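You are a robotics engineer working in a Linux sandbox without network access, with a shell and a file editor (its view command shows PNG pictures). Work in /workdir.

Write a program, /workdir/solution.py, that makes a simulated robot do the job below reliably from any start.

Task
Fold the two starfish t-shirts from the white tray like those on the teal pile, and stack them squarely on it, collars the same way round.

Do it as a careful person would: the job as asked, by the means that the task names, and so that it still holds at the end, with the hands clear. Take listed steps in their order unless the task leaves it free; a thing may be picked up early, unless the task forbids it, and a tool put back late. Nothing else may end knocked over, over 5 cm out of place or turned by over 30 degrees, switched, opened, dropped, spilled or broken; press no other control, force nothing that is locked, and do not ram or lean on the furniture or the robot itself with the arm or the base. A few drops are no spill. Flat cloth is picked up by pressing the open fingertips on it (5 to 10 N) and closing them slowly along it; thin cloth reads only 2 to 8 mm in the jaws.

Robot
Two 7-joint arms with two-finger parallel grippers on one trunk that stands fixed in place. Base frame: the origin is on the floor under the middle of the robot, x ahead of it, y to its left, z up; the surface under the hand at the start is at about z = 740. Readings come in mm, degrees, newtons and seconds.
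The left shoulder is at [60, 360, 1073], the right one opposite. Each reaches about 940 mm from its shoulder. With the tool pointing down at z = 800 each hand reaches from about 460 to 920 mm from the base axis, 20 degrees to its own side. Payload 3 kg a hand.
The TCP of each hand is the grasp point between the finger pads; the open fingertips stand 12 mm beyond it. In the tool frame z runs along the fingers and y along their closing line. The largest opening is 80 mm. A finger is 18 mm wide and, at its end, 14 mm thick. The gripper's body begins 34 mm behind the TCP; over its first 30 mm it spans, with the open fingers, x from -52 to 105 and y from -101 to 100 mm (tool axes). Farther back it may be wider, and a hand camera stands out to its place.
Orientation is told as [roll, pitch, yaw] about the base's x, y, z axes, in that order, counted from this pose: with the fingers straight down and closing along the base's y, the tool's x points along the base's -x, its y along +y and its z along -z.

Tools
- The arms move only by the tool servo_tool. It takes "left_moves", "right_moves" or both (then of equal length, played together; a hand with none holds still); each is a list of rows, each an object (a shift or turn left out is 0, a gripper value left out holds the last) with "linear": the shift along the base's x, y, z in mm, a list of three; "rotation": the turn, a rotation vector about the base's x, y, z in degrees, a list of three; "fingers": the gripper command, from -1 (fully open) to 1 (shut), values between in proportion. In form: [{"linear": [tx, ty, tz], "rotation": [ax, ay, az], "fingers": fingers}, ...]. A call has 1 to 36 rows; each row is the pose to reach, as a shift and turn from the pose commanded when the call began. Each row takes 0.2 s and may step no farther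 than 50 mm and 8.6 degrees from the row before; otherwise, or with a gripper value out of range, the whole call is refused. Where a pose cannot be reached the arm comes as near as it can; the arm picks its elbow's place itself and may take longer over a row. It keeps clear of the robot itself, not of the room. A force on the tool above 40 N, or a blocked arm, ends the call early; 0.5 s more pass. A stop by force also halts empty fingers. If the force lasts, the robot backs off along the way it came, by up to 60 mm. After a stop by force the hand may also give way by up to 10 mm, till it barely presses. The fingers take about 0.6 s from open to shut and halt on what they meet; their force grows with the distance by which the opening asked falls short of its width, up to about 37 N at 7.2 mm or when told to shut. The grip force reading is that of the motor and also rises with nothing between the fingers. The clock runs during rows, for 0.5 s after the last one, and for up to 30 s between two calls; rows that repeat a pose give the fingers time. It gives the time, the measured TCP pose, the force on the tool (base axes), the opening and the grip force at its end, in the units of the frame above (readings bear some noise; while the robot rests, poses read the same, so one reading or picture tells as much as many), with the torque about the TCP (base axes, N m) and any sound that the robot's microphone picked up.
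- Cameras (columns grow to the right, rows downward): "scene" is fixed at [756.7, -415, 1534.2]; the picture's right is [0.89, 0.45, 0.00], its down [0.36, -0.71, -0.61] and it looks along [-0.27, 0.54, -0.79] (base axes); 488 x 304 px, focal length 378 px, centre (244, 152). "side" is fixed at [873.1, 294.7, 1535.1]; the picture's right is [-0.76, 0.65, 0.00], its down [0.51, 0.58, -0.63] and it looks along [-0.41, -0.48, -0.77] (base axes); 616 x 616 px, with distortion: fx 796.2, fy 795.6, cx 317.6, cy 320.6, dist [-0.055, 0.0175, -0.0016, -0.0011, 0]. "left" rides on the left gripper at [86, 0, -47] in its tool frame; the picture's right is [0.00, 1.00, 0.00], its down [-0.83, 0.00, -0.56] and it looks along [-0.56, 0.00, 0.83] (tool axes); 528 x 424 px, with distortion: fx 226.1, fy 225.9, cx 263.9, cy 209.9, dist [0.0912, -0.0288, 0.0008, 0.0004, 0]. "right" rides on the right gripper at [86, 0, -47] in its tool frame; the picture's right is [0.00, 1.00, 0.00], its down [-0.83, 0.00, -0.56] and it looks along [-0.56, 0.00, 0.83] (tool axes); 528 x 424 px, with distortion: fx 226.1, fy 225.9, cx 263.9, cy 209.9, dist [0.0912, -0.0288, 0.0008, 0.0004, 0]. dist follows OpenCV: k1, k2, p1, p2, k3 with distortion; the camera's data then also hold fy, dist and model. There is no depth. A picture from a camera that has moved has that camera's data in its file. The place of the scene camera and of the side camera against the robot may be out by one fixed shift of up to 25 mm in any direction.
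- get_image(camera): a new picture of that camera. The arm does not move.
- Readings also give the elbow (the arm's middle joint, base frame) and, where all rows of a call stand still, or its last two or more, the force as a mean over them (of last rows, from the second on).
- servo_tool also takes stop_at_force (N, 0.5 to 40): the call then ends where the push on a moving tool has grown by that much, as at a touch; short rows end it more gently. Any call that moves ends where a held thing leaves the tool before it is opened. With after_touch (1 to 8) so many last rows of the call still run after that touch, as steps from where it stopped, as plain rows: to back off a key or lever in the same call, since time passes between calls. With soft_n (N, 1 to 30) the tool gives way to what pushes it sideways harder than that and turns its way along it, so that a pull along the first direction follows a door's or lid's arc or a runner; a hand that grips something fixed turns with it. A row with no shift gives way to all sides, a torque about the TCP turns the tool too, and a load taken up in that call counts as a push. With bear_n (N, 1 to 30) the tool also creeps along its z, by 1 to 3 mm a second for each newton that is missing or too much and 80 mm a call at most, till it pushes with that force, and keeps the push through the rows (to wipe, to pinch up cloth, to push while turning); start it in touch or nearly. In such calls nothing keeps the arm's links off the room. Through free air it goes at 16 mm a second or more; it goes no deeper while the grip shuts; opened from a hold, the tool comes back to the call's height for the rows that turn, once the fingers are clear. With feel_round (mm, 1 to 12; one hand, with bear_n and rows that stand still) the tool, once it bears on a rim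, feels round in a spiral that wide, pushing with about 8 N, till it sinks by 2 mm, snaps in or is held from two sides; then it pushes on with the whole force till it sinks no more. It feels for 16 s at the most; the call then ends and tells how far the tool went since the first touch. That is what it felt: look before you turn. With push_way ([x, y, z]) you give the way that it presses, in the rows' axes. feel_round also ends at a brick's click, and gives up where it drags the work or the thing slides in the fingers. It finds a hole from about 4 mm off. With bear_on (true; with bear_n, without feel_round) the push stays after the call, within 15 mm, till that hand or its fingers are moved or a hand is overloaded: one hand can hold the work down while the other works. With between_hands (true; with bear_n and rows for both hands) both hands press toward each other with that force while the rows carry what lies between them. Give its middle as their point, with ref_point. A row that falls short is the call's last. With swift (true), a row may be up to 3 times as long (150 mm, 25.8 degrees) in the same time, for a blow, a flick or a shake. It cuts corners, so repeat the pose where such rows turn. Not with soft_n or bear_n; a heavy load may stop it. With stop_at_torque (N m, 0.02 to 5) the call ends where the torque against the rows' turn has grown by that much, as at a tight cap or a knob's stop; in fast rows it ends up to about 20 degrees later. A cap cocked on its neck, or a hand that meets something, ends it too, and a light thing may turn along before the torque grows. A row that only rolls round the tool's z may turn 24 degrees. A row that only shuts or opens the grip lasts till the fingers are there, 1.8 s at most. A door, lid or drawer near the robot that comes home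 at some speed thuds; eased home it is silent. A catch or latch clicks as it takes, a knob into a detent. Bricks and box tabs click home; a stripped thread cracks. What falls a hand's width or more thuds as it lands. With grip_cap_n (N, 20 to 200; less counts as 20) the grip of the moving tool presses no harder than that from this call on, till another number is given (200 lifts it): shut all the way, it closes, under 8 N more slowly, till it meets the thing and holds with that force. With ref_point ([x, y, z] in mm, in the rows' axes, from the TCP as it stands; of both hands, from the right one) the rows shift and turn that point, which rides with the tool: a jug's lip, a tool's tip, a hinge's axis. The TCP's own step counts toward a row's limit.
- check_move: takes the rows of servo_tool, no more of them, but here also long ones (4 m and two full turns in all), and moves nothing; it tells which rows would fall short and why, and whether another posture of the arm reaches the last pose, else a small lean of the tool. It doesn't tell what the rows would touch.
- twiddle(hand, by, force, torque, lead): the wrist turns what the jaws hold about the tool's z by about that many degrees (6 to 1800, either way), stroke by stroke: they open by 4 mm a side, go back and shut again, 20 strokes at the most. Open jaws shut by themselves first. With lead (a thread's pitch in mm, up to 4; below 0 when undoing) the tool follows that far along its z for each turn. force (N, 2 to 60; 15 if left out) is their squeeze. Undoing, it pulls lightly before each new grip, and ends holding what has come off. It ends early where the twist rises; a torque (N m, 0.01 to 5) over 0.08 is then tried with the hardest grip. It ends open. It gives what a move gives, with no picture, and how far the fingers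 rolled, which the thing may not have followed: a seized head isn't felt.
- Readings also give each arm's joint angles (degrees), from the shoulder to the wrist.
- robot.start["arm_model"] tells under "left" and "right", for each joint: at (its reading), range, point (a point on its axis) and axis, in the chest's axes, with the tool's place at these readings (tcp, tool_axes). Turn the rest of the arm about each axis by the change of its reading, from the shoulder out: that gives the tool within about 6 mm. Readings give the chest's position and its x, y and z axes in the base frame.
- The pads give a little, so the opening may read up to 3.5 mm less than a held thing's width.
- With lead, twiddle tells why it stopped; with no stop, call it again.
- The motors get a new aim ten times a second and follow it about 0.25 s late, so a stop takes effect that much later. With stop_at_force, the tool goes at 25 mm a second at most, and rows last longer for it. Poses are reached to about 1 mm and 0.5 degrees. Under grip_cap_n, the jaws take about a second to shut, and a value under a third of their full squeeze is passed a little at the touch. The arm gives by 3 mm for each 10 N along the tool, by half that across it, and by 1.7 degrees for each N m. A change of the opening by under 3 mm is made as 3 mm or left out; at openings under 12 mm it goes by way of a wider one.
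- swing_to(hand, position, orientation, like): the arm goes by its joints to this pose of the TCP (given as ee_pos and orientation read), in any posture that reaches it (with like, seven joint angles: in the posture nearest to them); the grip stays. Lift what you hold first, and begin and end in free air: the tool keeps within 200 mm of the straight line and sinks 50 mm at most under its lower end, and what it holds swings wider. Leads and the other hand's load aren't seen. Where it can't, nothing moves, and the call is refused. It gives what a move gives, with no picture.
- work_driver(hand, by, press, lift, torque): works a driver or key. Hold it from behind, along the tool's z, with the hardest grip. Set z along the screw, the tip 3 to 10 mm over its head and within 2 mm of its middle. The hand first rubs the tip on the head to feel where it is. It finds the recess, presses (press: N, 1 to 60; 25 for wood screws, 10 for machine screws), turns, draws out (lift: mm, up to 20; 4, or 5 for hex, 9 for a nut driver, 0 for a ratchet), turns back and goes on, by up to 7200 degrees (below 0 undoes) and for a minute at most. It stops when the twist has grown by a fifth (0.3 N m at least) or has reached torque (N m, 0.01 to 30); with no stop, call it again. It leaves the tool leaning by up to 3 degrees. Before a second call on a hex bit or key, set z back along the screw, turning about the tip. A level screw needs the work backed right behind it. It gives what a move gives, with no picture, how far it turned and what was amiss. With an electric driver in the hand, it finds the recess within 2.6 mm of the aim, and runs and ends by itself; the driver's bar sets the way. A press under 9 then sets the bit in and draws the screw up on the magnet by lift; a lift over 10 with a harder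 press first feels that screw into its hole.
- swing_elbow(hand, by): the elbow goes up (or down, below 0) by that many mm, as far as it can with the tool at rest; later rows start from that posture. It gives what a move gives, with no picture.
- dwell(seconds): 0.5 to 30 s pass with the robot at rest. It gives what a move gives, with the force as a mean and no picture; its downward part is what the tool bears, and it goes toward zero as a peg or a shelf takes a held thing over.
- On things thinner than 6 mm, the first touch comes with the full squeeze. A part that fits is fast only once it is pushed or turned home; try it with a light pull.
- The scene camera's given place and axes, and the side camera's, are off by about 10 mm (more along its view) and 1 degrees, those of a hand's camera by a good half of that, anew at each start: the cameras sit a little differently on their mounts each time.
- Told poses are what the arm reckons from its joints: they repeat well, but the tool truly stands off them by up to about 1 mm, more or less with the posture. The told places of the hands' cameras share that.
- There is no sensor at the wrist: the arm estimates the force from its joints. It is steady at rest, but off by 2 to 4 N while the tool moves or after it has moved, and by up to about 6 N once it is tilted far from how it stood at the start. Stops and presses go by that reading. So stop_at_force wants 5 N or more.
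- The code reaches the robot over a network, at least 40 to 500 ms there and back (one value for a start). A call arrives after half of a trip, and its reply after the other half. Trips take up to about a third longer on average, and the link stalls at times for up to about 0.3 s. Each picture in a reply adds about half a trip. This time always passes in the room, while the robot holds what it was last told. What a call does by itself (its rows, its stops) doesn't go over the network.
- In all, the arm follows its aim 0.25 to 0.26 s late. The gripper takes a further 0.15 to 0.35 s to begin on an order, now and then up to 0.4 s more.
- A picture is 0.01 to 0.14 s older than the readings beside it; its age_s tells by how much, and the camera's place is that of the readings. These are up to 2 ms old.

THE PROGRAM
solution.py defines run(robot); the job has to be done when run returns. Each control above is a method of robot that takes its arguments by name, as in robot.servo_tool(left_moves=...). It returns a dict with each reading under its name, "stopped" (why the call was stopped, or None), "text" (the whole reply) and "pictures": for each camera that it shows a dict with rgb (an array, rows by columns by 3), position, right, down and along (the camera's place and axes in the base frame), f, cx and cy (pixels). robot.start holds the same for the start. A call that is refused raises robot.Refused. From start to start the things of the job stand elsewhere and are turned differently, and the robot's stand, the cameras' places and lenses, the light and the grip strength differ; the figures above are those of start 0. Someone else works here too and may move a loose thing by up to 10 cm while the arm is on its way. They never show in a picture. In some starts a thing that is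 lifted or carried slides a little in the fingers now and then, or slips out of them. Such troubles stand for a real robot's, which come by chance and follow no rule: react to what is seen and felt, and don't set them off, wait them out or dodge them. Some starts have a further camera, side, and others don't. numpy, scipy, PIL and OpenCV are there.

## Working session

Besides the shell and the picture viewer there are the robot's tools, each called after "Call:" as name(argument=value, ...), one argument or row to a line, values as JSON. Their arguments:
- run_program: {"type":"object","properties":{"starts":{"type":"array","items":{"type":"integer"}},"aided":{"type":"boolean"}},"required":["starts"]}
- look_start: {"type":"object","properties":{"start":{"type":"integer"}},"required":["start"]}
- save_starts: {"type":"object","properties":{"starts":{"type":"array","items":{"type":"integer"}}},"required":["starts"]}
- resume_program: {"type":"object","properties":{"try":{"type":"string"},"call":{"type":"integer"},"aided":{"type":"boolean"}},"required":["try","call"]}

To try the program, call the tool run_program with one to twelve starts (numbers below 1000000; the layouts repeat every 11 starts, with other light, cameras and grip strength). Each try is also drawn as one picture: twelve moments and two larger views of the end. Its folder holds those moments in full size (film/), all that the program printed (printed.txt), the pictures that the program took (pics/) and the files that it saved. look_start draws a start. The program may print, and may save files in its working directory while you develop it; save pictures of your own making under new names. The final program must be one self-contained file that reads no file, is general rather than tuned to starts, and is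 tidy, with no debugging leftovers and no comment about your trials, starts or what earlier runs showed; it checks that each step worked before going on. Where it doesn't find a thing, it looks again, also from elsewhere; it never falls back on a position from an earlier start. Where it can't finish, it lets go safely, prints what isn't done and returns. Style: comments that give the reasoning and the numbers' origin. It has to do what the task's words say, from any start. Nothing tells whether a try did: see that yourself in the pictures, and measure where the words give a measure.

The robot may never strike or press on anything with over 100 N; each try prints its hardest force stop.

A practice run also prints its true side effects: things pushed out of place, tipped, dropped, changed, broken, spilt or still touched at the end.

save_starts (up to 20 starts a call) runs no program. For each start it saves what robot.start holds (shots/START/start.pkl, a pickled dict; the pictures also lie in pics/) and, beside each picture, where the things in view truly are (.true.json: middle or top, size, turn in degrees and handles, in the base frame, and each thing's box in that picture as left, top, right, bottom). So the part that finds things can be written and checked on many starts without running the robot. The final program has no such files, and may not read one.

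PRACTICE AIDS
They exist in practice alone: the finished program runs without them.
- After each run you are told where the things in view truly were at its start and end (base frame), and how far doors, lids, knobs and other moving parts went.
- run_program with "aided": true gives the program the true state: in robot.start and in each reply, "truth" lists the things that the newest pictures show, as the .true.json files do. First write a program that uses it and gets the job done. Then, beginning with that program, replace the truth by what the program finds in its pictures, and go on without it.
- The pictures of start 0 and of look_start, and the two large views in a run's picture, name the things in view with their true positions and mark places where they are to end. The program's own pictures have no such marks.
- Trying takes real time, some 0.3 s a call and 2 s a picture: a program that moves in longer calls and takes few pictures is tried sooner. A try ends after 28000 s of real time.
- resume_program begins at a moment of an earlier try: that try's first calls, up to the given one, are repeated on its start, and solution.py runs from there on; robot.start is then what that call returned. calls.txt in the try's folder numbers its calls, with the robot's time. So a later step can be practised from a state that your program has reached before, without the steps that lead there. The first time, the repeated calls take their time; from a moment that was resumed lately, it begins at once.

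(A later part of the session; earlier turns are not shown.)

```bash
cd /workdir; cat src/p2.py; cat dev/trace.py; cat tmp/onpile.py tmp/story.py; ls; nproc
```

```text
# ---------------------------------------------------------------- the shirt's pattern

# Half the outline of a shirt lying flat, as (across, up from the hem): hem, armpit, cuff,
# sleeve tip, top of the sleeve, neck and collar.
HALF_OUTLINE = np.array([(145, 0), (145, 224), (186, 219), (227, 290), (155, 339), (58, 373), (46, 383), (15, 370)], float)
OUTLINE = np.vstack([HALF_OUTLINE, HALF_OUTLINE[::-1] * (-1, 1)])
CENTRE, STARFISH = np.array([0.0, 206.0]), np.array([0.0, 240.0])
# Where the left ones are pinched: 15 mm inside, so that both panels come between the fingers.
PINCH_AT = {"shoulder": (135, 330), "hem": (130, 16), "sleeve": (207, 285)}
CORNER_WAY = {"hem": (1, -1), "sleeve": (1, 0.3)}
EDGE_POINTS = np.vstack([np.linspace(a, b, int(distance(a, b) / 6) + 1, endpoint=False)
                         for a, b in zip(OUTLINE, np.roll(OUTLINE, -1, 0))])


def landmark(name, side):
    return np.array(PINCH_AT[name], float) * (side, 1)


class Fold:
    """A straight crease in the pattern: what lies beyond it is turned over."""

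    def __init__(self, angle=0.0, offset=400.0):  # by default, no crease
        self.angle, self.offset, self.normal = angle, offset, way(angle)

    def beyond(self, points):
        return (points - CENTRE) @ self.normal - self.offset

    def apply(self, points):
        return points - 2 * np.maximum(self.beyond(points), 0)[..., None] * self.normal

    def parts(self):
        """Outlines of the part that stays and of the part that is turned over."""
        over = self.beyond(EDGE_POINTS) > 0
        return EDGE_POINTS[~over], self.apply(EDGE_POINTS[over])


def drawn(polygons, middle, cell, size):
    image = np.zeros((size, size), np.uint8)
    for polygon in polygons:
        if len(polygon) > 2:
            corners = ((polygon - middle) / cell + (size - 1) / 2)[:, ::-1]
            cv2.fillPoly(image, [np.rint(corners * 16).astype(np.int32)], 1, shift=4)
    return image


def grid(cell, size):
    return (np.moveaxis(np.indices((size, size)), 0, -1) - (size - 1) / 2) * cell


class Lie:
    """How a shirt lies: the pattern in a frame, with at most one crease. Ripples shrink it a little."""

    def __init__(self, patch, frame, fold):
        self.patch, self.frame, self.fold = patch, frame, fold
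        self.creased = fold.beyond(OUTLINE).max() > 0
        model = drawn(fold.parts(), CENTRE, 5, 132) > 0
        # Drawing widens the model by half a cell, so the silhouette is widened alike.
        real = patch.depth(frame.world(CENTRE + grid(5, 132))) > -2.5
        self.overlap = (model & real).sum() / max((model | real).sum(), patch.area / (5 * frame.scale) ** 2)
        # Shrinking or a crease will always fit a little better, so each has to earn its place.
        self.merit = self.overlap - 5 * (frame.scale - 0.99) ** 2 - 0.02 * self.creased

    def refined(self):
        """The best fit near this one."""
        def lie(x):
            origin = x[:2] - Frame((0, 0), x[2], x[3] / 100).world(CENTRE)
            return Lie(self.patch, Frame(origin, x[2], x[3] / 100), Fold(*x[4:]))

        start = [*self.frame.world(CENTRE), self.frame.angle, 100 * self.frame.scale]
        start += [self.fold.angle, self.fold.offset] * int(self.creased)
        return lie(climb(lambda x: lie(x).merit, start, (10, 10, 4, -3, 4, 10)[:len(start)]))

    def place(self, point):
        return self.frame.world(self.fold.apply(np.asarray(point, float)))

    def stray(self, around, radius):
        """How far the real outline strays from the pattern's around a point of the pattern."""
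        near = EDGE_POINTS[np.linalg.norm(EDGE_POINTS - around, axis=1) < radius]
        return np.percentile(np.abs(self.patch.depth(self.place(near))), 80)

    def pinch_point(self, name, side):
        """Where to take this corner. A hem or a sleeve is taken at the real corner nearby."""
        point = landmark(name, side)
        if name == "shoulder":
            return self.patch.inset(self.place(point), 15)
        outward = self.place(point + 5 * unit(CORNER_WAY[name]) * (side, 1)) - self.place(point)
        return self.patch.tip(unit(outward), self.place(point))[0]

    def exposure(self, name, side):
        """2 if this corner lies free, 1 if it is on the outline but overlaps the rest, else 0."""
        point = landmark(name, side)
        # A shoulder will do with its sleeve tucked in, so it is judged toward the neck.
        # Where the whole shirt lies open, a corner that is drawn out or tucked in can't be mistaken.
        if self.stray(point - (30 * side, -10) if name == "shoulder" else point, 42) > (18 if self.creased else 30):
            return 0
        other = self.fold.parts()[int(self.fold.beyond(point) < 0)].astype(np.float32)
        overlaps = len(other) > 2 and cv2.pointPolygonTest(other, tuple(self.fold.apply(point)), True) > -12
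        return 1 if overlaps else 2

    def is_flat(self):
        """Whether the outline is the pattern's all round. A puckered sleeve does least harm."""
        limits = [((50, 375), 25, 13), (PINCH_AT["shoulder"], 60, 15), (PINCH_AT["hem"], 60, 11), (PINCH_AT["sleeve"], 60, 21)]
        return self.overlap > 0.95 and all(self.stray((side * across, along), radius) < limit
                                           for (across, along), radius, limit in limits for side in (1, -1))

    def print_up(self):
        """Whether the part that isn't turned over lies print up. Creased shapes may hide the print."""
        near = np.linalg.norm(self.patch.print_points - self.place(STARFISH), axis=1) < 90
        showing = near.sum() * CELL ** 2 > 150
        return showing != (self.fold.beyond(STARFISH) > 0)


class Matcher:
    """Finds how a shirt lies by comparing its silhouette with every once-folded pattern."""

    def __init__(self):
        # Creases that turn over more than half are the same shapes seen from the other side.
        folds = [Fold(a, o) for a in range(0, 360, 6) for o in range(0, 250, 14)]
        self.folds = [Fold()] + [f for f in folds if f.beyond(OUTLINE).max() > 25]
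        self.middles = [CENTRE + grid(10, 66)[drawn(f.parts(), CENTRE, 10, 66) > 0].mean(0) for f in self.folds]
        self.shapes = np.array([drawn(f.parts(), m, 10, 60).ravel() for f, m in zip(self.folds, self.middles)], np.float32)

    def match(self, patch):
        # With the centroids laid together, only the turn and the crease are left to try.
        angles, scale = np.arange(0, 360, 5), 0.97
        real = [patch.depth(Frame(patch.middle, a, scale).world(grid(10, 60))).ravel() > -5 for a in angles]
        real = np.array(real, np.float32)
        common = self.shapes @ real.T
        overlap = common / (self.shapes.sum(1)[:, None] + real.sum(1) - common)
        guesses = [(0, overlap[0].argmax())]
        for _ in range(6):
            guesses.append(np.unravel_index(overlap.argmax(), overlap.shape))
            overlap[:, np.abs(wrap(angles - angles[guesses[-1][1]])) < 18] = 0
        lies = []
        for k, a in guesses:
            origin = patch.middle - Frame((0, 0), angles[a], scale).world(self.middles[k])
            lies.append(Lie(patch, Frame(origin, angles[a], scale), self.folds[k]).refined())
        return max(lies, key=lambda lie: lie.merit)




# ======== development only
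import sys as _sys, time as _time
import pickle as _pickle, builtins as _b, os as _os
LIMIT, REAL = 1500, 8400
START = int(_os.getcwd().split('start')[-1]) if 'start' in _os.getcwd() else 0
_T0 = _time.time()
def print(*a):
    with open('log.txt', 'a') as f: _b.print(*a, file=f)
def dbg_draw(view, patch=None, lie=None, marks=(), box=(200, 1000, -700, 200), text=''):
    im = np.clip(view.rgb*130, 0, 255).astype(np.uint8)[..., ::-1].copy()
    px = lambda P: np.rint(((np.asarray(P, float) - CORNER)/CELL)[..., ::-1]).astype(np.int32)
    if patch is not None:
        for p in px(patch.points[patch.depth(patch.points) < 2]): im[p[1], p[0]] = (255, 255, 255)
    if lie is not None:
        for part, c in zip(lie.fold.parts(), ((0, 255, 0), (0, 200, 255))):
            if len(part) > 2: cv2.polylines(im, [px(lie.frame.world(part))], True, c, 1)
        for n in PINCH_AT:
            for s in (1, -1):
                cv2.circle(im, tuple(px(lie.pinch_point(n, s) if lie.exposure(n, s) else lie.place(landmark(n, s)))), 3, [(0, 0, 255), (0, 200, 255), (0, 255, 0)][lie.exposure(n, s)], -1)
        text += f' {lie.overlap:.3f} s={lie.frame.scale:.2f} up={int(lie.print_up())}'
    if patch is not None: text += f' a={patch.area/1000:.0f}'
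    for m in marks: cv2.drawMarker(im, tuple(px(m)), (255, 0, 255), cv2.MARKER_CROSS, 11, 2)
    a, b = px([box[0], box[2]]), px([box[1], box[3]])
    im = im[max(a[1], 0):b[1], max(a[0], 0):b[0]].copy()
    cv2.putText(im, text, (3, 12), 0, .42, (0, 255, 255), 1)
    return im
class _D: n = 0; view = patch = lie = None; marks = []; t = 0; calls = 0; text = ''; truth = None; pic = None
def _flush():
    if _D.patch is not None:
        m = _D.patch.middle; x = max(200, min(m[0] - 300, 440)); y = m[1] - 300
        cv2.imwrite(f'v{_D.n:03d}.png', dbg_draw(_D.view, _D.patch, _D.lie, _D.marks, (x, x + 600, y, y + 600), _D.text))
def _who():
    f = _sys._getframe(2); names = []
    while f and len(names) < 2:
        if f.f_code.co_name not in ('move', 'call', 'travel', 'look', 'search', '<lambda>', 'grip', 'release', 'persist', '_call', '_wrap'): names.append(f.f_code.co_name)
        f = f.f_back
    return '/'.join(names[::-1])
_tv = TopView.__init__
def _ti(self, picture, height):
    _D.pic, _D.plane = picture, height; _tv(self, picture, height)
TopView.__init__ = _ti
_patch = TopView.patch
def _p(self, colour, *a, **k):
    p = _patch(self, colour, *a, **k)
    if p is not None:
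        _D.n += 1; _D.view, _D.patch, _D.lie, _D.marks, _D.text = self, p, None, [], f'{_D.n} t={_D.t:.0f}'; _flush()
        o = next((o for o in _D.truth or [] if o['name'].startswith(colour + ' t-')), None)
        print(f'  VIEW {_D.n} {colour} area={p.area/1000:.0f} at {p.middle.round()} cut={p.cut_off}', o and f"open={o['lies_open']} top={o['top_z']}")
        _pickle.dump(dict(pic=_D.pic, truth=_D.truth, colour=colour, args=a, t=_D.t, call=_D.calls, plane=_D.plane), open(f'v{_D.n:03d}.pkl', 'wb'))
    return p
TopView.patch = _p
_match = Matcher.match
def _m(self, patch):
    l = _match(self, patch); _D.lie = l; _flush()
    print(f'  LIE ov={l.overlap:.3f} s={l.frame.scale:.2f} up={l.print_up()} at {l.frame.world(CENTRE).round()} ang={l.frame.angle:.0f} fold={l.fold.angle:.0f},{l.fold.offset:.0f}', {n: (l.exposure(n, 1), l.exposure(n, -1)) for n in PINCH_AT})
    return l
Matcher.match = _m
_flat = Lie.is_flat
def _r(l):
    ok = _flat(l)
    print(f'  FLAT {ok} ov={l.overlap:.3f} s={l.frame.scale:.3f} at {l.frame.world(CENTRE).round()} ang={l.frame.angle:.0f}', [round(float(l.stray(landmark(n, s), 60))) for s in (1, -1) for n in PINCH_AT], [round(float(l.stray((50*s, 375), 25))) for s in (1, -1)])
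    return ok
Lie.is_flat = _r
_body = Job.body_frame
def _f(self, frame, patch, hw):
    try: fr = _body(self, frame, patch, hw)
    except Setback: fr = None
    f = fr or frame
    print('  BODY', bool(fr), f.origin.round(), round(f.angle, 1), patch.sides(f, np.linspace(25, 325, 7)).round().astype(int).T.tolist(), 'top', round(f.local(patch.points)[:, 1].max()))
    return _body(self, frame, patch, hw)
Job.body_frame = _f
_hang = Job.stretch_and_lay
def _h(self, lay, longest):
    print('  LAY depth', lay.depth, 'line', lay.line); return _hang(self, lay, longest)
Job.stretch_and_lay = _h
_pk = Packet.__init__
def _k(self, patch):
    _pk(self, patch); print(f'  PACKET at {self.frame.origin.round()} ang={self.frame.angle:.1f} {self.width:.0f}x{self.length:.0f} fill={self.fill:.3f} over={self.overhang:.0f} printed={self.printed}', 'collar %.3f %d' % self.collar(), 'star', self.printed and round(self.frame.local(patch.print_points)[:, 0].mean()))
Packet.__init__ = _k
_off = Packet.offset
def _o(self, pile):
    o = _off(self, pile); print(f'  OFFSET {o:.0f} local {pile.local(self.frame.origin).round()} dang={self.frame.angle - pile.angle:.1f}'); return o
Packet.offset = _o
_tray = Job.tray_in
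def _t(self, p):
    t = _tray(self, p); print('  TRAY', t and (t.origin.round(), round(t.angle, 1), round(t.scale, 3)), 'shift', self.camera_shift.round(1), 'edge', self.edge, 'work', self.work); return t
Job.tray_in = _t
_can = Arms.can
def _c(self, st):
    ok = _can(self, st); print('  CAN', ok, round(clearance(self.plan(st, SWIFT))), '' if ok else getattr(_D, 'check', '')); _D.check = ''; return ok
Arms.can = _c
_pinch = Job.pinch
def _pi(self, stance, *a, **k):
    _D.marks += [p[:2] for p in stance.values()]; _flush(); return _pinch(self, stance, *a, **k)
Job.pinch = _pi
class _Spy:
    def __init__(s, r): s.r = r; s.start = r.start; s.Refused = r.Refused; s.t = r.start['time_s']
    def check_move(s, **k):
        rep = s.r.check_move(**k); _D.calls += 1; _D.check = rep['text'][:170]; return rep
    def get_image(s, **k):
        rep = s.r.get_image(**k); _D.calls += 1
        _D.truth = rep.get('truth')
        for o in rep.get('truth') or []:
            if 'own_corners' in o and o['centre'][2] > 785: print('  T', o['name'], o['centre'], o['own_corners'], o['neck'], o['top_z'])
            elif 'teal' in o['name']: print('  T teal', o['centre'], o['yaw'])
        return rep
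    def swing_to(s, **k):
        rep = s.r.swing_to(**k); _D.calls += 1; _D.t = rep['time_s']; h = k['hand']
        print(f"{_D.calls:3d} SWING t={_D.t:5.1f} dt={_D.t - s.t:.1f}", np.round(rep[h + '_ee_pos']).astype(int).tolist(), np.round(rep[h + '_joint angles']).astype(int).tolist(), rep['stopped']); s.t = _D.t
        return rep
    def servo_tool(s, **k):
        if _D.t > LIMIT or _time.time() - _T0 > REAL: raise SystemExit('time limit')
        t = _time.time(); rep = s.r.servo_tool(**k); _D.calls += 1; _D.t = rep['time_s']
        hs = [h for h in HANDS if h + '_moves' in k]
        print(f"{_D.calls:3d} {_who():28s} n={len(k[hs[0] + '_moves']):2d} t={_D.t:5.1f} dt={_D.t - s.t:.1f} real={_time.time() - t:.0f}",
              *[f"|{h[0]} {np.round(rep[h + '_ee_pos']).astype(int).tolist()} F={np.round(rep[h + '_wrist_force']).astype(int).tolist()} g={rep[h + '_finger_gap']} J={np.round(rep[h + '_joint angles']).astype(int).tolist()}" for h in hs])
        s.t = _D.t
        extra = [l[:200] for l in rep['text'].split('\n') if not any(l.startswith(x) for x in ('time_s', 'left_', 'right_', 'chest', 'left joints', 'right joints')) and 'as much as was asked' not in l and l.strip()]
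        if extra: print('     >>', extra)
        return rep
_run = run
def run(robot):
    try: _run(_Spy(robot))
    except SystemExit as e: print(e)
    _b.print('end', _D.t, round(_time.time() - _T0))
exec(open('/workdir/tmp/pk.py').read().split("if __name__")[0])
def shot(f,text='',half=135,cell=0.95):
    d=pickle.load(open(f,'rb')); v=TopView(d['pic'],d['plane']); p=v.patch(d['colour'],d['args'][0],True); P=Packet(p)
    x,y=np.meshgrid(np.arange(half,-half,-cell),np.arange(half,-half,-cell))
    W=P.frame.world(np.stack([x,y],-1))
    im=cv2.remap(d['pic']['rgb'],project(d['pic'],np.concatenate([W,np.full((*x.shape,1),d['plane'])],-1)),None,cv2.INTER_CUBIC)[...,::-1]
    im=np.clip(im.astype(float)*(150/np.median(im[:12])),0,255).astype(np.uint8).copy()
    c=P.collar()
    cv2.putText(im,f"{f.split('/')[-2].split('start')[1]}/{f[-6:-4]} {P.width:.0f}x{P.length:.0f} f{P.fill:.2f} o{P.overhang:.0f}",(2,13),0,.47,(0,0,0),1)
    cv2.putText(im,f"c{c[0]*1000:.0f},{c[1]:.0f} "+text,(2,im.shape[0]-5),0,.47,(0,0,200),1)
    return im
if __name__=='__main__':
    ims=[]; mode=sys.argv[2]
    for lf in sorted(glob.glob(f'/workdir/runs/{sys.argv[1]}_*/log.txt')):
        prev=''; cur=None; want=None; chain=[]
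        for l in open(lf):
            m=re.search(r' t=\s*([\d.]+) dt',l)
            if m:
                w=l.split()[1]
                for k in ('lay_on_pile','fold_in_half','turn_round','slide_tray'):
                    if k in w: want=k
            m=re.match(r'  VIEW (\d+) (\w+)',l)
            if m and want and m[2]!='teal':
                f=lf.replace('log.txt',f'v{int(m[1]):03d}.pkl')
                if (mode=='pile' and want=='lay_on_pile') or (mode=='end' and want=='slide_tray' and int(m[1])>10) or (mode=='all' and want!='slide_tray') or (mode=='half' and want=='fold_in_half') or (mode=='turn' and want=='turn_round'):
                    ims.append(shot(f,want[:4]))
                want=None
    sheet(ims,int(sys.argv[3]))
import sys,re,glob
for lf in sorted(glob.glob(f'runs/{sys.argv[1]}_*/log.txt')):
    out=[]; t=0; v=0; last=''; var=''
    for l in open(lf):
        m=re.search(r' t=\s*([\d.]+) dt',l)
        if m:
            t=float(m[1]); w=l.split()[1]
            for k,s in (('draw_out','D'),('shake_out','S'),('fold_side','side'),('fold_in_half','half'),('turn_round','turn'),('slide_pile','push'),('lay_on_pile','PILE'),('take_off','OFF'),('slide_tray','tray')):
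                if k in w:
                    if last!=s and not (s=='S' and 'draw_out' in w): out.append(s); last=s
                    break
        m=re.match(r'  VIEW (\d+) (\w+)',l)
        if m: v=int(m[1]); col=m[2]
        m=re.match(r'  LIE ov=([\d.]+) s=\S+ up=(\w+) at \S.*ang=(\S+) fold=(\S+),(\S+)',l)
        if m: out.append(f"[{v}:{m[1][2:4]}{'U' if m[2]=='True' else ''}{'' if m[5]=='400' else 'c'} {m[3]}]"); last=''
        m=re.match(r'  FLAT (\w+)',l)
        if m: out.append('FLAT' if m[1]=='True' else 'nf')
        m=re.match(r'  VARIANT (\w+)',l)
        if m: var=m[1]
        m=re.match(r'  LAY depth (\d+) line (\S+)',l)
        if m: out.append(var or {'335':'sh','367':'hem','295':'dg','395':'sl','355':'ss'}[m[1]]); last=''; var=''
        if l.startswith('Setback') or l.startswith('Not done'): out.append(f'<{l[9:50].strip()} t={t:.0f}>'); last=''
    print(lf.split('/')[1].split('start')[1],' '.join(out),f't={t:.0f}\n')
__pycache__
dev
pics
runs
shots
solution.py
src
start0
tmp
2
```

```bash
cd /workdir; ls runs | tail -14; grep -h -B4 -A1 "Setback: " runs/034_start6[369]/log.txt | cut -c1-260 | head -80; grep -h "slide_pile" runs/034_start6[578]/log.txt | cut -c1-150 | head -70
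```

```text
032_start44
033_start44
034_start62
034_start63
034_start64
034_start65
034_start66
034_start67
034_start68
034_start69
034_start70
034_start71
034_start72
034_start73
  T teal [439.0, -374.0, 770.0] -89.0
  T teal [441.0, -375.0, 750.0] -88.0
  VIEW 39 orange area=31 at [ 443. -375.] cut=False open=0.28 top=839.0
  PACKET at [ 441. -375.] ang=2.6 172x184 fill=0.976 over=3 printed=True collar 0.021 36 star 0
Setback: the orange shirt doesn't lie neatly on the pile
288 run/let_go                   n= 1 t=725.2 dt=2.5 real=2 |l [410, 110, 975] F=[-1, -2, -1] g=40.0 J=[59, -13, -23, 148, -7, 45, -4] |r [504, -376, 1054] F=[-1, -2, 1] g=40.0 J=[-85, -20, 78, 122, 15, 85, -16]
--
  VIEW 64 orange area=26 at [ 432. -360.] cut=True open=0.28 top=833.0
466 run/slide_pile               n= 4 t=1180.6 dt=3.4 real=3 |r [435, -254, 757] F=[0, -1, 2] g=79.9 J=[1, 23, 17, 144, -59, 36, -19]
467 run/slide_pile               n=25 t=1185.0 dt=4.4 real=66 |r [430, -617, 758] F=[2, -1, 2] g=79.9 J=[-27, 26, -9, 140, -85, 17, -40]
     >> ['stops so far: 1, the hardest at 40 N', 'stopped in row 17 (right hand): the force on the tool passed its limit at 40 N (the readings are from after the stop); the commanded pose is now the measured one']
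Setback: stopped in row 17 (right hand): the force on the tool passed its limit at 40 N (the readings are from after the stop); the commanded pose is now the measured one
468 run/let_go                   n= 1 t=1187.5 dt=2.5 real=4 |l [410, 111, 975] F=[0, -1, -1] g=40.3 J=[30, -12, 5, 148, 2, 44, -11] |r [430, -617, 758] F=[1, -1, 2] g=40.0 J=[-27, 26, -9, 140, -85, 17, -40]
--
104 _pi/pinch                    n= 2 t=221.1 dt=2.0 real=10 |l [716, -145, 770] F=[1, 1, -2] g=38.2 J=[30, 72, 12, 54, 1, 40, -58] |r [710, -273, 768] F=[1, -2, 1] g=37.7 J=[-9, 46, 15, 101, 6, 34, -94]
105 _pi/pinch                    n= 7 t=224.7 dt=3.6 real=59 |l [719, -152, 759] F=[-2, 1, 6] g=2.4 J=[30, 77, 12, 46, 1, 43, -58] |r [711, -270, 757] F=[2, -2, 6] g=1.2 J=[-8, 47, 15, 100, 5, 33, -93]
106 fold_in_half/fold_over       n=12 t=226.1 dt=1.4 real=15 |l [687, -144, 806] F=[-1, 1, -5] g=2.4 J=[30, 64, 12, 60, 1, 48, -55] |r [682, -273, 807] F=[1, 0, -1] g=0.0 J=[-11, 37, 17, 110, 7, 34, -93]
     >> ['stopped in row 3 (right hand): the held thing left the tool; the commanded pose is now the measured one']
Setback: stopped in row 3 (right hand): the held thing left the tool; the commanded pose is now the measured one
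107 run/let_go                   n= 1 t=227.5 dt=1.4 real=11 |l [687, -144, 805] F=[-1, 1, -5] g=40.3 J=[30, 64, 12, 60, 1, 48, -55] |r [682, -273, 807] F=[1, 0, -1] g=40.1 J=[-11, 37, 17, 110, 7, 34, -93]
--
  VIEW 30 blue area=30 at [ 445. -362.] cut=True open=0.29 top=813.0
239 fold_and_stack/slide_pile    n= 4 t=531.8 dt=2.0 real=3 |r [446, -256, 758] F=[1, -3, 0] g=79.4 J=[-8, 25, 25, 142, -63, 40, -18]
240 fold_and_stack/slide_pile    n=13 t=535.0 dt=3.2 real=39 |r [452, -531, 758] F=[2, -1, 0] g=79.4 J=[-29, 24, 5, 142, -83, 25, -34]
     >> ['stops so far: 1, the hardest at 40 N', 'stopped in row 13 (right hand): the force on the tool passed its limit at 40 N (the readings are from after the stop); the commanded pose is now the measured one']
Setback: stopped in row 13 (right hand): the force on the tool passed its limit at 40 N (the readings are from after the stop); the commanded pose is now the measured one
241 run/let_go                   n= 1 t=536.2 dt=1.2 real=4 |l [410, 130, 974] F=[0, 2, -3] g=39.8 J=[20, -14, 13, 150, 4, 44, -15] |r [452, -531, 758] F=[2, -1, 0] g=39.6 J=[-29, 24, 5, 143, -83, 25, -34]
--
  T blue t-shirt [437.0, -677.0, 792.0] [[529.0, -667.0, 787.0], [524.0, -717.0, 790.0], [459.0, -677.0, 789.0], [466.0, -696.0, 785.0]] [529.0, -695.0, 788.0] 812.0
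  T teal [446.0, -673.0, 770.0] -99.0
  T teal [446.0, -675.0, 750.0] -99.0
  VIEW 52 blue area=41 at [564. -16.] cut=False open=0.29 top=812.0
Setback: the pile was moved while the hand was on its way
406 run/let_go                   n= 1 t=896.3 dt=1.8 real=1 |l [410, 130, 975] F=[0, 2, -2] g=40.8 J=[45, -14, -12, 150, -5, 44, -8] |r [426, -800, 930] F=[1, -2, 2] g=40.1 J=[-43, 24, -14, 105, 23, 72, -149]
--
  T blue t-shirt [437.0, -677.0, 792.0] [[529.0, -667.0, 787.0], [524.0, -717.0, 790.0], [459.0, -677.0, 789.0], [466.0, -696.0, 785.0]] [529.0, -695.0, 788.0] 812.0
  T teal [446.0, -673.0, 770.0] -99.0
  T teal [446.0, -675.0, 750.0] -99.0
  VIEW 55 blue area=41 at [563. -16.] cut=False open=0.29 top=812.0
Setback: the pile was moved while the hand was on its way
414 run/let_go                   n= 1 t=907.5 dt=2.6 real=2 |l [410, 129, 975] F=[-1, 2, -4] g=40.8 J=[45, -14, -12, 150, -4, 44, -8] |r [427, -800, 931] F=[1, -2, 2] g=40.1 J=[-50, 24, -5, 106, 20, 71, -147]
--
  T blue t-shirt [437.0, -677.0, 792.0] [[529.0, -667.0, 787.0], [524.0, -717.0, 790.0], [459.0, -677.0, 789.0], [466.0, -696.0, 785.0]] [529.0, -695.0, 788.0] 812.0
  T teal [446.0, -673.0, 770.0] -99.0
  T teal [446.0, -675.0, 750.0] -99.0
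  VIEW 58 blue area=42 at [560. -18.] cut=False open=0.29 top=812.0
Setback: the pile was moved while the hand was on its way
422 run/let_go                   n= 1 t=919.4 dt=2.4 real=2 |l [410, 128, 975] F=[0, 0, -3] g=40.8 J=[45, -14, -12, 150, -4, 44, -9] |r [426, -801, 929] F=[1, -1, 0] g=40.1 J=[-60, 24, 5, 106, 16, 70, -144]
--
  T blue t-shirt [437.0, -677.0, 792.0] [[529.0, -667.0, 787.0], [524.0, -717.0, 790.0], [459.0, -677.0, 789.0], [466.0, -696.0, 785.0]] [529.0, -695.0, 788.0] 812.0
  T teal [446.0, -673.0, 770.0] -99.0
  T teal [446.0, -675.0, 750.0] -99.0
  VIEW 61 blue area=41 at [568. -15.] cut=False open=0.29 top=812.0
Setback: the pile was moved while the hand was on its way
430 run/let_go                   n= 1 t=931.3 dt=2.4 real=2 |l [410, 130, 975] F=[1, 0, -4] g=40.8 J=[45, -14, -12, 150, -4, 44, -9] |r [425, -801, 930] F=[0, -1, 2] g=40.1 J=[-68, 24, 14, 106, 12, 69, -142]
--
  T blue t-shirt [437.0, -677.0, 792.0] [[529.0, -667.0, 787.0], [524.0, -717.0, 790.0], [459.0, -677.0, 789.0], [466.0, -696.0, 785.0]] [529.0, -695.0, 788.0] 812.0
  T teal [446.0, -673.0, 770.0] -99.0
  T teal [446.0, -675.0, 750.0] -99.0
  VIEW 64 blue area=42 at [560. -18.] cut=False open=0.29 top=812.0
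Setback: the pile was moved while the hand was on its way
438 run/let_go                   n= 1 t=940.5 dt=1.7 real=1 |l [410, 129, 976] F=[-1, 0, -4] g=40.8 J=[45, -14, -12, 150, -4, 44, -9] |r [427, -801, 929] F=[0, -1, 1] g=40.1 J=[-79, 26, 26, 106, 7, 68, -138]
--
  T blue t-shirt [437.0, -677.0, 792.0] [[529.0, -667.0, 787.0], [524.0, -717.0, 790.0], [459.0, -677.0, 789.0], [466.0, -696.0, 785.0]] [529.0, -695.0, 788.0] 812.0
  T teal [446.0, -673.0, 770.0] -99.0
  T teal [446.0, -675.0, 750.0] -99.0
  VIEW 67 blue area=42 at [562. -17.] cut=False open=0.29 top=812.0
Setback: the pile was moved while the hand was on its way
446 run/let_go                   n= 1 t=951.6 dt=2.3 real=2 |l [409, 130, 975] F=[0, 2, -4] g=40.8 J=[44, -14, -11, 150, -4, 44, -8] |r [426, -800, 930] F=[2, -1, 0] g=40.1 J=[-88, 28, 37, 106, 1, 68, -134]
--
  VIEW 18 blue area=30 at [ 443. -365.] cut=True open=0.29 top=813.0
133 fold_and_stack/slide_pile    n= 4 t=287.5 dt=1.8 real=3 |r [442, -254, 758] F=[-1, -1, 0] g=79.8 J=[-6, 25, 24, 143, -62, 39, -18]
134 fold_and_stack/slide_pile    n=13 t=289.5 dt=2.0 real=21 |r [447, -369, 757] F=[1, -1, -1] g=79.8 J=[-14, 22, 14, 147, -72, 32, -23]
     >> ['stops so far: 1, the hardest at 40 N', 'stopped in row 7 (right hand): the force on the tool passed its limit at 40 N (the readings are from after the stop); the commanded pose is now the measured one']
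Setback: stopped in row 7 (right hand): the force on the tool passed its limit at 40 N (the readings are from after the stop); the commanded pose is now the measured one
135 run/let_go                   n= 1 t=290.8 dt=1.3 real=7 |l [410, 110, 975] F=[1, -1, 0] g=40.5 J=[42, -12, -6, 148, -2, 44, -8] |r [447, -369, 757] F=[1, 0, 0] g=39.6 J=[-14, 22, 14, 147, -72, 32, -23]
--
  T teal [440.0, -378.0, 770.0] -88.0
  T teal [440.0, -375.0, 750.0] -88.0
  VIEW 39 orange area=34 at [ 440. -381.] cut=False open=0.3 top=835.0
221 fold_and_stack/slide_pile    n= 6 t=494.1 dt=3.3 real=4 |l [410, 160, 975] F=[0, 2, 0] g=38.2 J=[25, -17, 5, 152, 2, 44, -17] |r [500, -1005, 929]
223 fold_and_stack/slide_pile    n= 4 t=496.8 dt=2.7 real=3 |r [500, -1005, 754] F=[0, 1, 2] g=79.8 J=[-44, 72, -21, 52, 24, 58, -171]
224 fold_and_stack/slide_pile    n=25 t=502.5 dt=5.7 real=10 |r [450, -470, 755] F=[0, 0, 0] g=79.8 J=[9, 24, -16, 149, 40, 10, -136]
225 fold_and_stack/slide_pile    n= 5 t=505.0 dt=2.5 real=3 |r [451, -496, 930] F=[0, -1, 1] g=79.8 J=[22, -12, -43, 152, -13, 37, -99]
242 fold_and_stack/slide_pile    n= 5 t=535.3 dt=2.5 real=2 |l [410, 160, 974] F=[-1, 2, -2] g=39.8 J=[23, -17, 7, 152, 3, 44, -17] |r [448, -254, 930
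244 fold_and_stack/slide_pile    n= 4 t=537.3 dt=2.0 real=3 |r [449, -253, 757] F=[1, 0, 0] g=80.1 J=[4, 24, 14, 142, -58, 36, -21]
245 fold_and_stack/slide_pile    n=13 t=540.8 dt=3.5 real=52 |r [450, -568, 757] F=[2, 2, 0] g=80.1 J=[-19, 25, -10, 141, -81, 18, -38]
246 fold_and_stack/slide_pile    n= 5 t=542.5 dt=1.7 real=7 |r [449, -541, 930] F=[1, -1, -1] g=80.1 J=[-17, -8, -4, 153, -46, 34, -72]
353 fold_and_stack/slide_pile    n= 5 t=793.5 dt=2.5 real=2 |l [409, 160, 975] F=[1, 1, -1] g=38.0 J=[32, -17, -2, 153, -1, 44, -14] |r [453, -790, 93
355 fold_and_stack/slide_pile    n= 4 t=795.7 dt=2.2 real=2 |r [452, -789, 757] F=[-2, 1, 1] g=79.8 J=[-53, 44, 1, 101, 18, 56, -152]
356 fold_and_stack/slide_pile    n=13 t=799.0 dt=3.3 real=28 |r [450, -476, 758] F=[-3, 0, 1] g=79.8 J=[-41, 24, 19, 144, 34, 27, -146]
357 fold_and_stack/slide_pile    n= 5 t=800.7 dt=1.7 real=8 |r [449, -500, 930] F=[-2, 1, 0] g=79.8 J=[-43, -3, 16, 144, 28, 55, -137]
376 run/slide_pile               n= 5 t=834.4 dt=3.0 real=3 |l [410, 160, 975] F=[0, 2, -2] g=39.8 J=[33, -17, -4, 152, -1, 44, -14] |r [431, -256, 93
378 run/slide_pile               n= 4 t=836.3 dt=1.9 real=3 |r [430, -256, 758] F=[3, 0, 1] g=80.1 J=[2, 23, 16, 145, -60, 36, -19]
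379 run/slide_pile               n=25 t=842.1 dt=5.8 real=119 |r [438, -794, 756] F=[0, 3, 0] g=80.1 J=[-38, 39, -18, 119, -86, -1, -71]
380 run/slide_pile               n= 5 t=843.9 dt=1.8 real=10 |r [430, -769, 929] F=[1, 0, -2] g=80.1 J=[-53, 8, 3, 138, -44, 14, -117]
121 fold_and_stack/slide_pile    n= 6 t=252.3 dt=3.2 real=3 |l [410, 161, 974] F=[-3, 0, -1] g=38.3 J=[28, -17, 1, 153, 0, 44, -16] |r [447, -1040, 92
123 fold_and_stack/slide_pile    n= 4 t=255.0 dt=2.7 real=3 |r [447, -1042, 757] F=[0, 0, 0] g=79.5 J=[-49, 72, -21, 53, 24, 57, -176]
124 fold_and_stack/slide_pile    n=25 t=261.5 dt=6.5 real=10 |r [449, -471, 753] F=[0, -2, 0] g=79.9 J=[8, 24, -15, 149, 41, 10, -137]
125 fold_and_stack/slide_pile    n= 5 t=263.2 dt=1.7 real=2 |r [449, -496, 930] F=[0, 1, 0] g=79.5 J=[22, -12, -43, 152, -14, 38, -99]
142 fold_and_stack/slide_pile    n= 5 t=293.1 dt=2.4 real=3 |l [410, 160, 975] F=[-5, 2, 0] g=39.9 J=[28, -17, 2, 152, 1, 44, -16] |r [443, -252, 930]
144 fold_and_stack/slide_pile    n= 4 t=295.1 dt=2.0 real=4 |r [444, -253, 758] F=[-1, -1, 0] g=79.5 J=[-4, 24, 21, 143, -61, 38, -19]
145 fold_and_stack/slide_pile    n=13 t=298.4 dt=3.3 real=55 |r [449, -568, 757] F=[2, 0, -1] g=79.5 J=[-26, 25, -3, 141, -84, 20, -37]
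146 fold_and_stack/slide_pile    n= 5 t=300.1 dt=1.7 real=11 |r [451, -541, 930] F=[1, 1, -1] g=79.5 J=[-24, -8, 3, 153, -44, 34, -74]
251 fold_and_stack/slide_pile    n= 4 t=548.0 dt=2.8 real=2 |l [411, 159, 975] F=[-3, 1, -2] g=38.0 J=[35, -16, -5, 152, -2, 44, -13] |r [520, -511, 1
253 fold_and_stack/slide_pile    n= 3 t=552.6 dt=2.2 real=2 |l [410, 161, 975] F=[-5, 0, 0] g=38.0 J=[35, -17, -5, 152, -2, 44, -14] |r [454, -787, 93
255 fold_and_stack/slide_pile    n= 4 t=555.3 dt=2.7 real=4 |r [450, -791, 756] F=[0, 1, 0] g=79.5 J=[-41, 45, -12, 100, 29, 59, -159]
256 fold_and_stack/slide_pile    n=13 t=558.6 dt=3.3 real=54 |r [449, -475, 757] F=[-1, -1, -1] g=79.5 J=[-24, 23, 3, 143, 46, 32, -154]
257 fold_and_stack/slide_pile    n= 5 t=560.3 dt=1.7 real=14 |r [450, -501, 929] F=[1, 0, 1] g=79.5 J=[-24, -3, -3, 144, 27, 54, -136]
276 run/slide_pile               n= 5 t=595.3 dt=2.2 real=2 |l [410, 160, 974] F=[-3, 0, -1] g=39.9 J=[35, -17, -6, 152, -2, 44, -13] |r [434, -254, 9
278 run/slide_pile               n= 4 t=597.3 dt=2.0 real=4 |r [435, -254, 758] F=[0, 0, 0] g=79.9 J=[4, 23, 14, 145, -58, 36, -19]
279 run/slide_pile               n=25 t=603.8 dt=6.5 real=257 |r [380, -832, 758] F=[-1, -2, 0] g=79.9 J=[-40, 42, -25, 114, -104, -9, -57]
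280 run/slide_pile               n= 5 t=605.8 dt=2.0 real=17 |r [372, -808, 930] F=[0, -1, 0] g=79.9 J=[-5, 35, -63, 112, -131, -32, -23]
112 fold_and_stack/slide_pile    n= 6 t=253.5 dt=3.2 real=3 |l [410, 113, 975] F=[0, -1, 0] g=37.8 J=[40, -12, -5, 148, -2, 44, -8] |r [418, -1091, 92
114 fold_and_stack/slide_pile    n= 4 t=256.2 dt=2.7 real=3 |r [417, -1092, 764] F=[2, -3, -1] g=80.0 J=[-68, 72, 8, 52, -9, 47, -156]
115 fold_and_stack/slide_pile    n=36 t=264.3 dt=8.1 real=15 |r [447, -487, 754] F=[3, -4, 0] g=80.0 J=[-26, 22, 5, 151, -15, 7, -96]
116 fold_and_stack/slide_pile    n= 1 t=265.1 dt=0.8 real=2 |r [451, -471, 755] F=[1, -5, 0] g=80.0 J=[-23, 22, 4, 152, -16, 6, -94]
117 fold_and_stack/slide_pile    n= 5 t=267.6 dt=2.5 real=3 |r [450, -497, 930] F=[2, -4, 2] g=80.0 J=[-35, -9, 16, 153, 5, 36, -113]
136 fold_and_stack/slide_pile    n= 5 t=305.0 dt=2.4 real=2 |l [410, 113, 975] F=[-1, 0, 0] g=39.7 J=[44, -12, -9, 148, -2, 44, -8] |r [441, -250, 930
138 fold_and_stack/slide_pile    n= 4 t=306.9 dt=1.9 real=2 |r [441, -252, 757] F=[2, -3, -1] g=79.4 J=[0, 24, 18, 144, -61, 36, -20]
139 fold_and_stack/slide_pile    n=13 t=311.0 dt=4.1 real=56 |r [451, -566, 758] F=[1, -4, 0] g=79.4 J=[-22, 25, -6, 141, -82, 20, -37]
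140 fold_and_stack/slide_pile    n= 5 t=312.6 dt=1.6 real=7 |r [450, -541, 929] F=[3, -4, -1] g=79.4 J=[-21, -7, 0, 153, -45, 34, -73]
245 fold_and_stack/slide_pile    n= 4 t=546.6 dt=2.7 real=2 |l [410, 111, 975] F=[0, 1, -1] g=38.4 J=[55, -13, -20, 148, -6, 44, -5] |r [519, -559, 10
247 fold_and_stack/slide_pile    n= 3 t=550.6 dt=1.5 real=2 |l [410, 112, 975] F=[1, 0, -1] g=38.4 J=[55, -13, -20, 148, -6, 44, -5] |r [453, -786, 92
249 fold_and_stack/slide_pile    n= 4 t=552.5 dt=1.9 real=2 |r [455, -784, 759] F=[2, -3, 1] g=80.0 J=[-45, 44, -7, 101, 25, 58, -156]
250 fold_and_stack/slide_pile    n=13 t=555.9 dt=3.4 real=48 |r [450, -475, 756] F=[1, -3, 3] g=80.0 J=[-30, 24, 9, 143, 42, 30, -150]
251 fold_and_stack/slide_pile    n= 5 t=557.6 dt=1.7 real=5 |r [450, -501, 930] F=[4, -3, 2] g=80.0 J=[-31, -3, 4, 144, 28, 54, -137]
270 run/slide_pile               n= 5 t=592.0 dt=2.1 real=2 |l [410, 112, 975] F=[0, 0, 1] g=40.3 J=[58, -13, -23, 148, -7, 45, -5] |r [436, -250, 930
272 run/slide_pile               n= 4 t=594.0 dt=2.0 real=2 |r [436, -250, 758] F=[2, -4, 0] g=80.0 J=[1, 24, 18, 144, -59, 37, -19]
273 run/slide_pile               n=36 t=601.9 dt=7.9 real=282 |r [398, -856, 757] F=[0, -3, 0] g=80.0 J=[-51, 39, -9, 117, -70, 6, -82]
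274 run/slide_pile               n= 1 t=602.8 dt=0.9 real=20 |r [398, -872, 758] F=[2, -4, 0] g=80.0 J=[-53, 40, -9, 115, -70, 5, -86]
275 run/slide_pile               n= 5 t=604.5 dt=1.7 real=14 |r [393, -847, 929] F=[2, -4, -2] g=80.0 J=[-64, 13, 7, 130, -44, 19, -114]
```

```bash
cd /workdir; python3 tmp/onpile.py 034 end 4; cat tmp/col2.py; cat tmp/lib.py
```

```text
exec(open('/workdir/tmp/lib.py').read())
out=[]
for f in json.load(open('/workdir/tmp/packets.json')):
    d=pickle.load(open(f,'rb')); v=TopView(d['pic'],d['plane']); p=v.patch(d['colour'],d['args'][0],True); P=Packet(p)
    c=P.collar(); out.append(f"{c[0]*1000:.0f},{c[1]:.0f}{'' if P.shows_collar() else '*'}{'' if P.is_neat(18) else '!'}")
for k in range(0,len(out),10): print(' '.join(f'{o:10s}' for o in out[k:k+10]))
import sys,glob,json,pickle,re,os
exec(open('/workdir/src/p0.py').read()+open('/workdir/src/p1.py').read()+open('/workdir/src/p2.py').read())
def load(f,shift=np.zeros(3)):
    d=json.load(open(f[:-4]+'.json')); d['rgb']=cv2.imread(f)[...,::-1].copy()
    for k in ('position','right','down','along','dist'): d[k]=np.array(d[k],float)
    d['axes']=np.array([d['right'],d['down'],d['along']])
    d['position']=d['position']-shift@np.array([d['right'],d['down'],d['along']])
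    return d
def calibrate(fs,ymax):
    shift=np.zeros(3)
    for it in range(2):
        ps=[load(f,shift) for f in fs]; ts=[TopView(p,TRAY_RIM).tray(ymax) for p in ps]
        axes=[np.array([p['right'][:2],p['down'][:2]]).T for p in ps]
        shift[:2]+=np.linalg.solve(axes[0]-axes[1],ts[0].origin-ts[1].origin)
        shift[2]+=(ps[0]['position'][2]-TRAY_RIM)*(1/np.mean([t.scale for t in ts])-1)
        print('  ',[(t.origin.round(1),round(t.angle,1),round(t.scale,3)) for t in ts],shift.round(1))
    return shift
```

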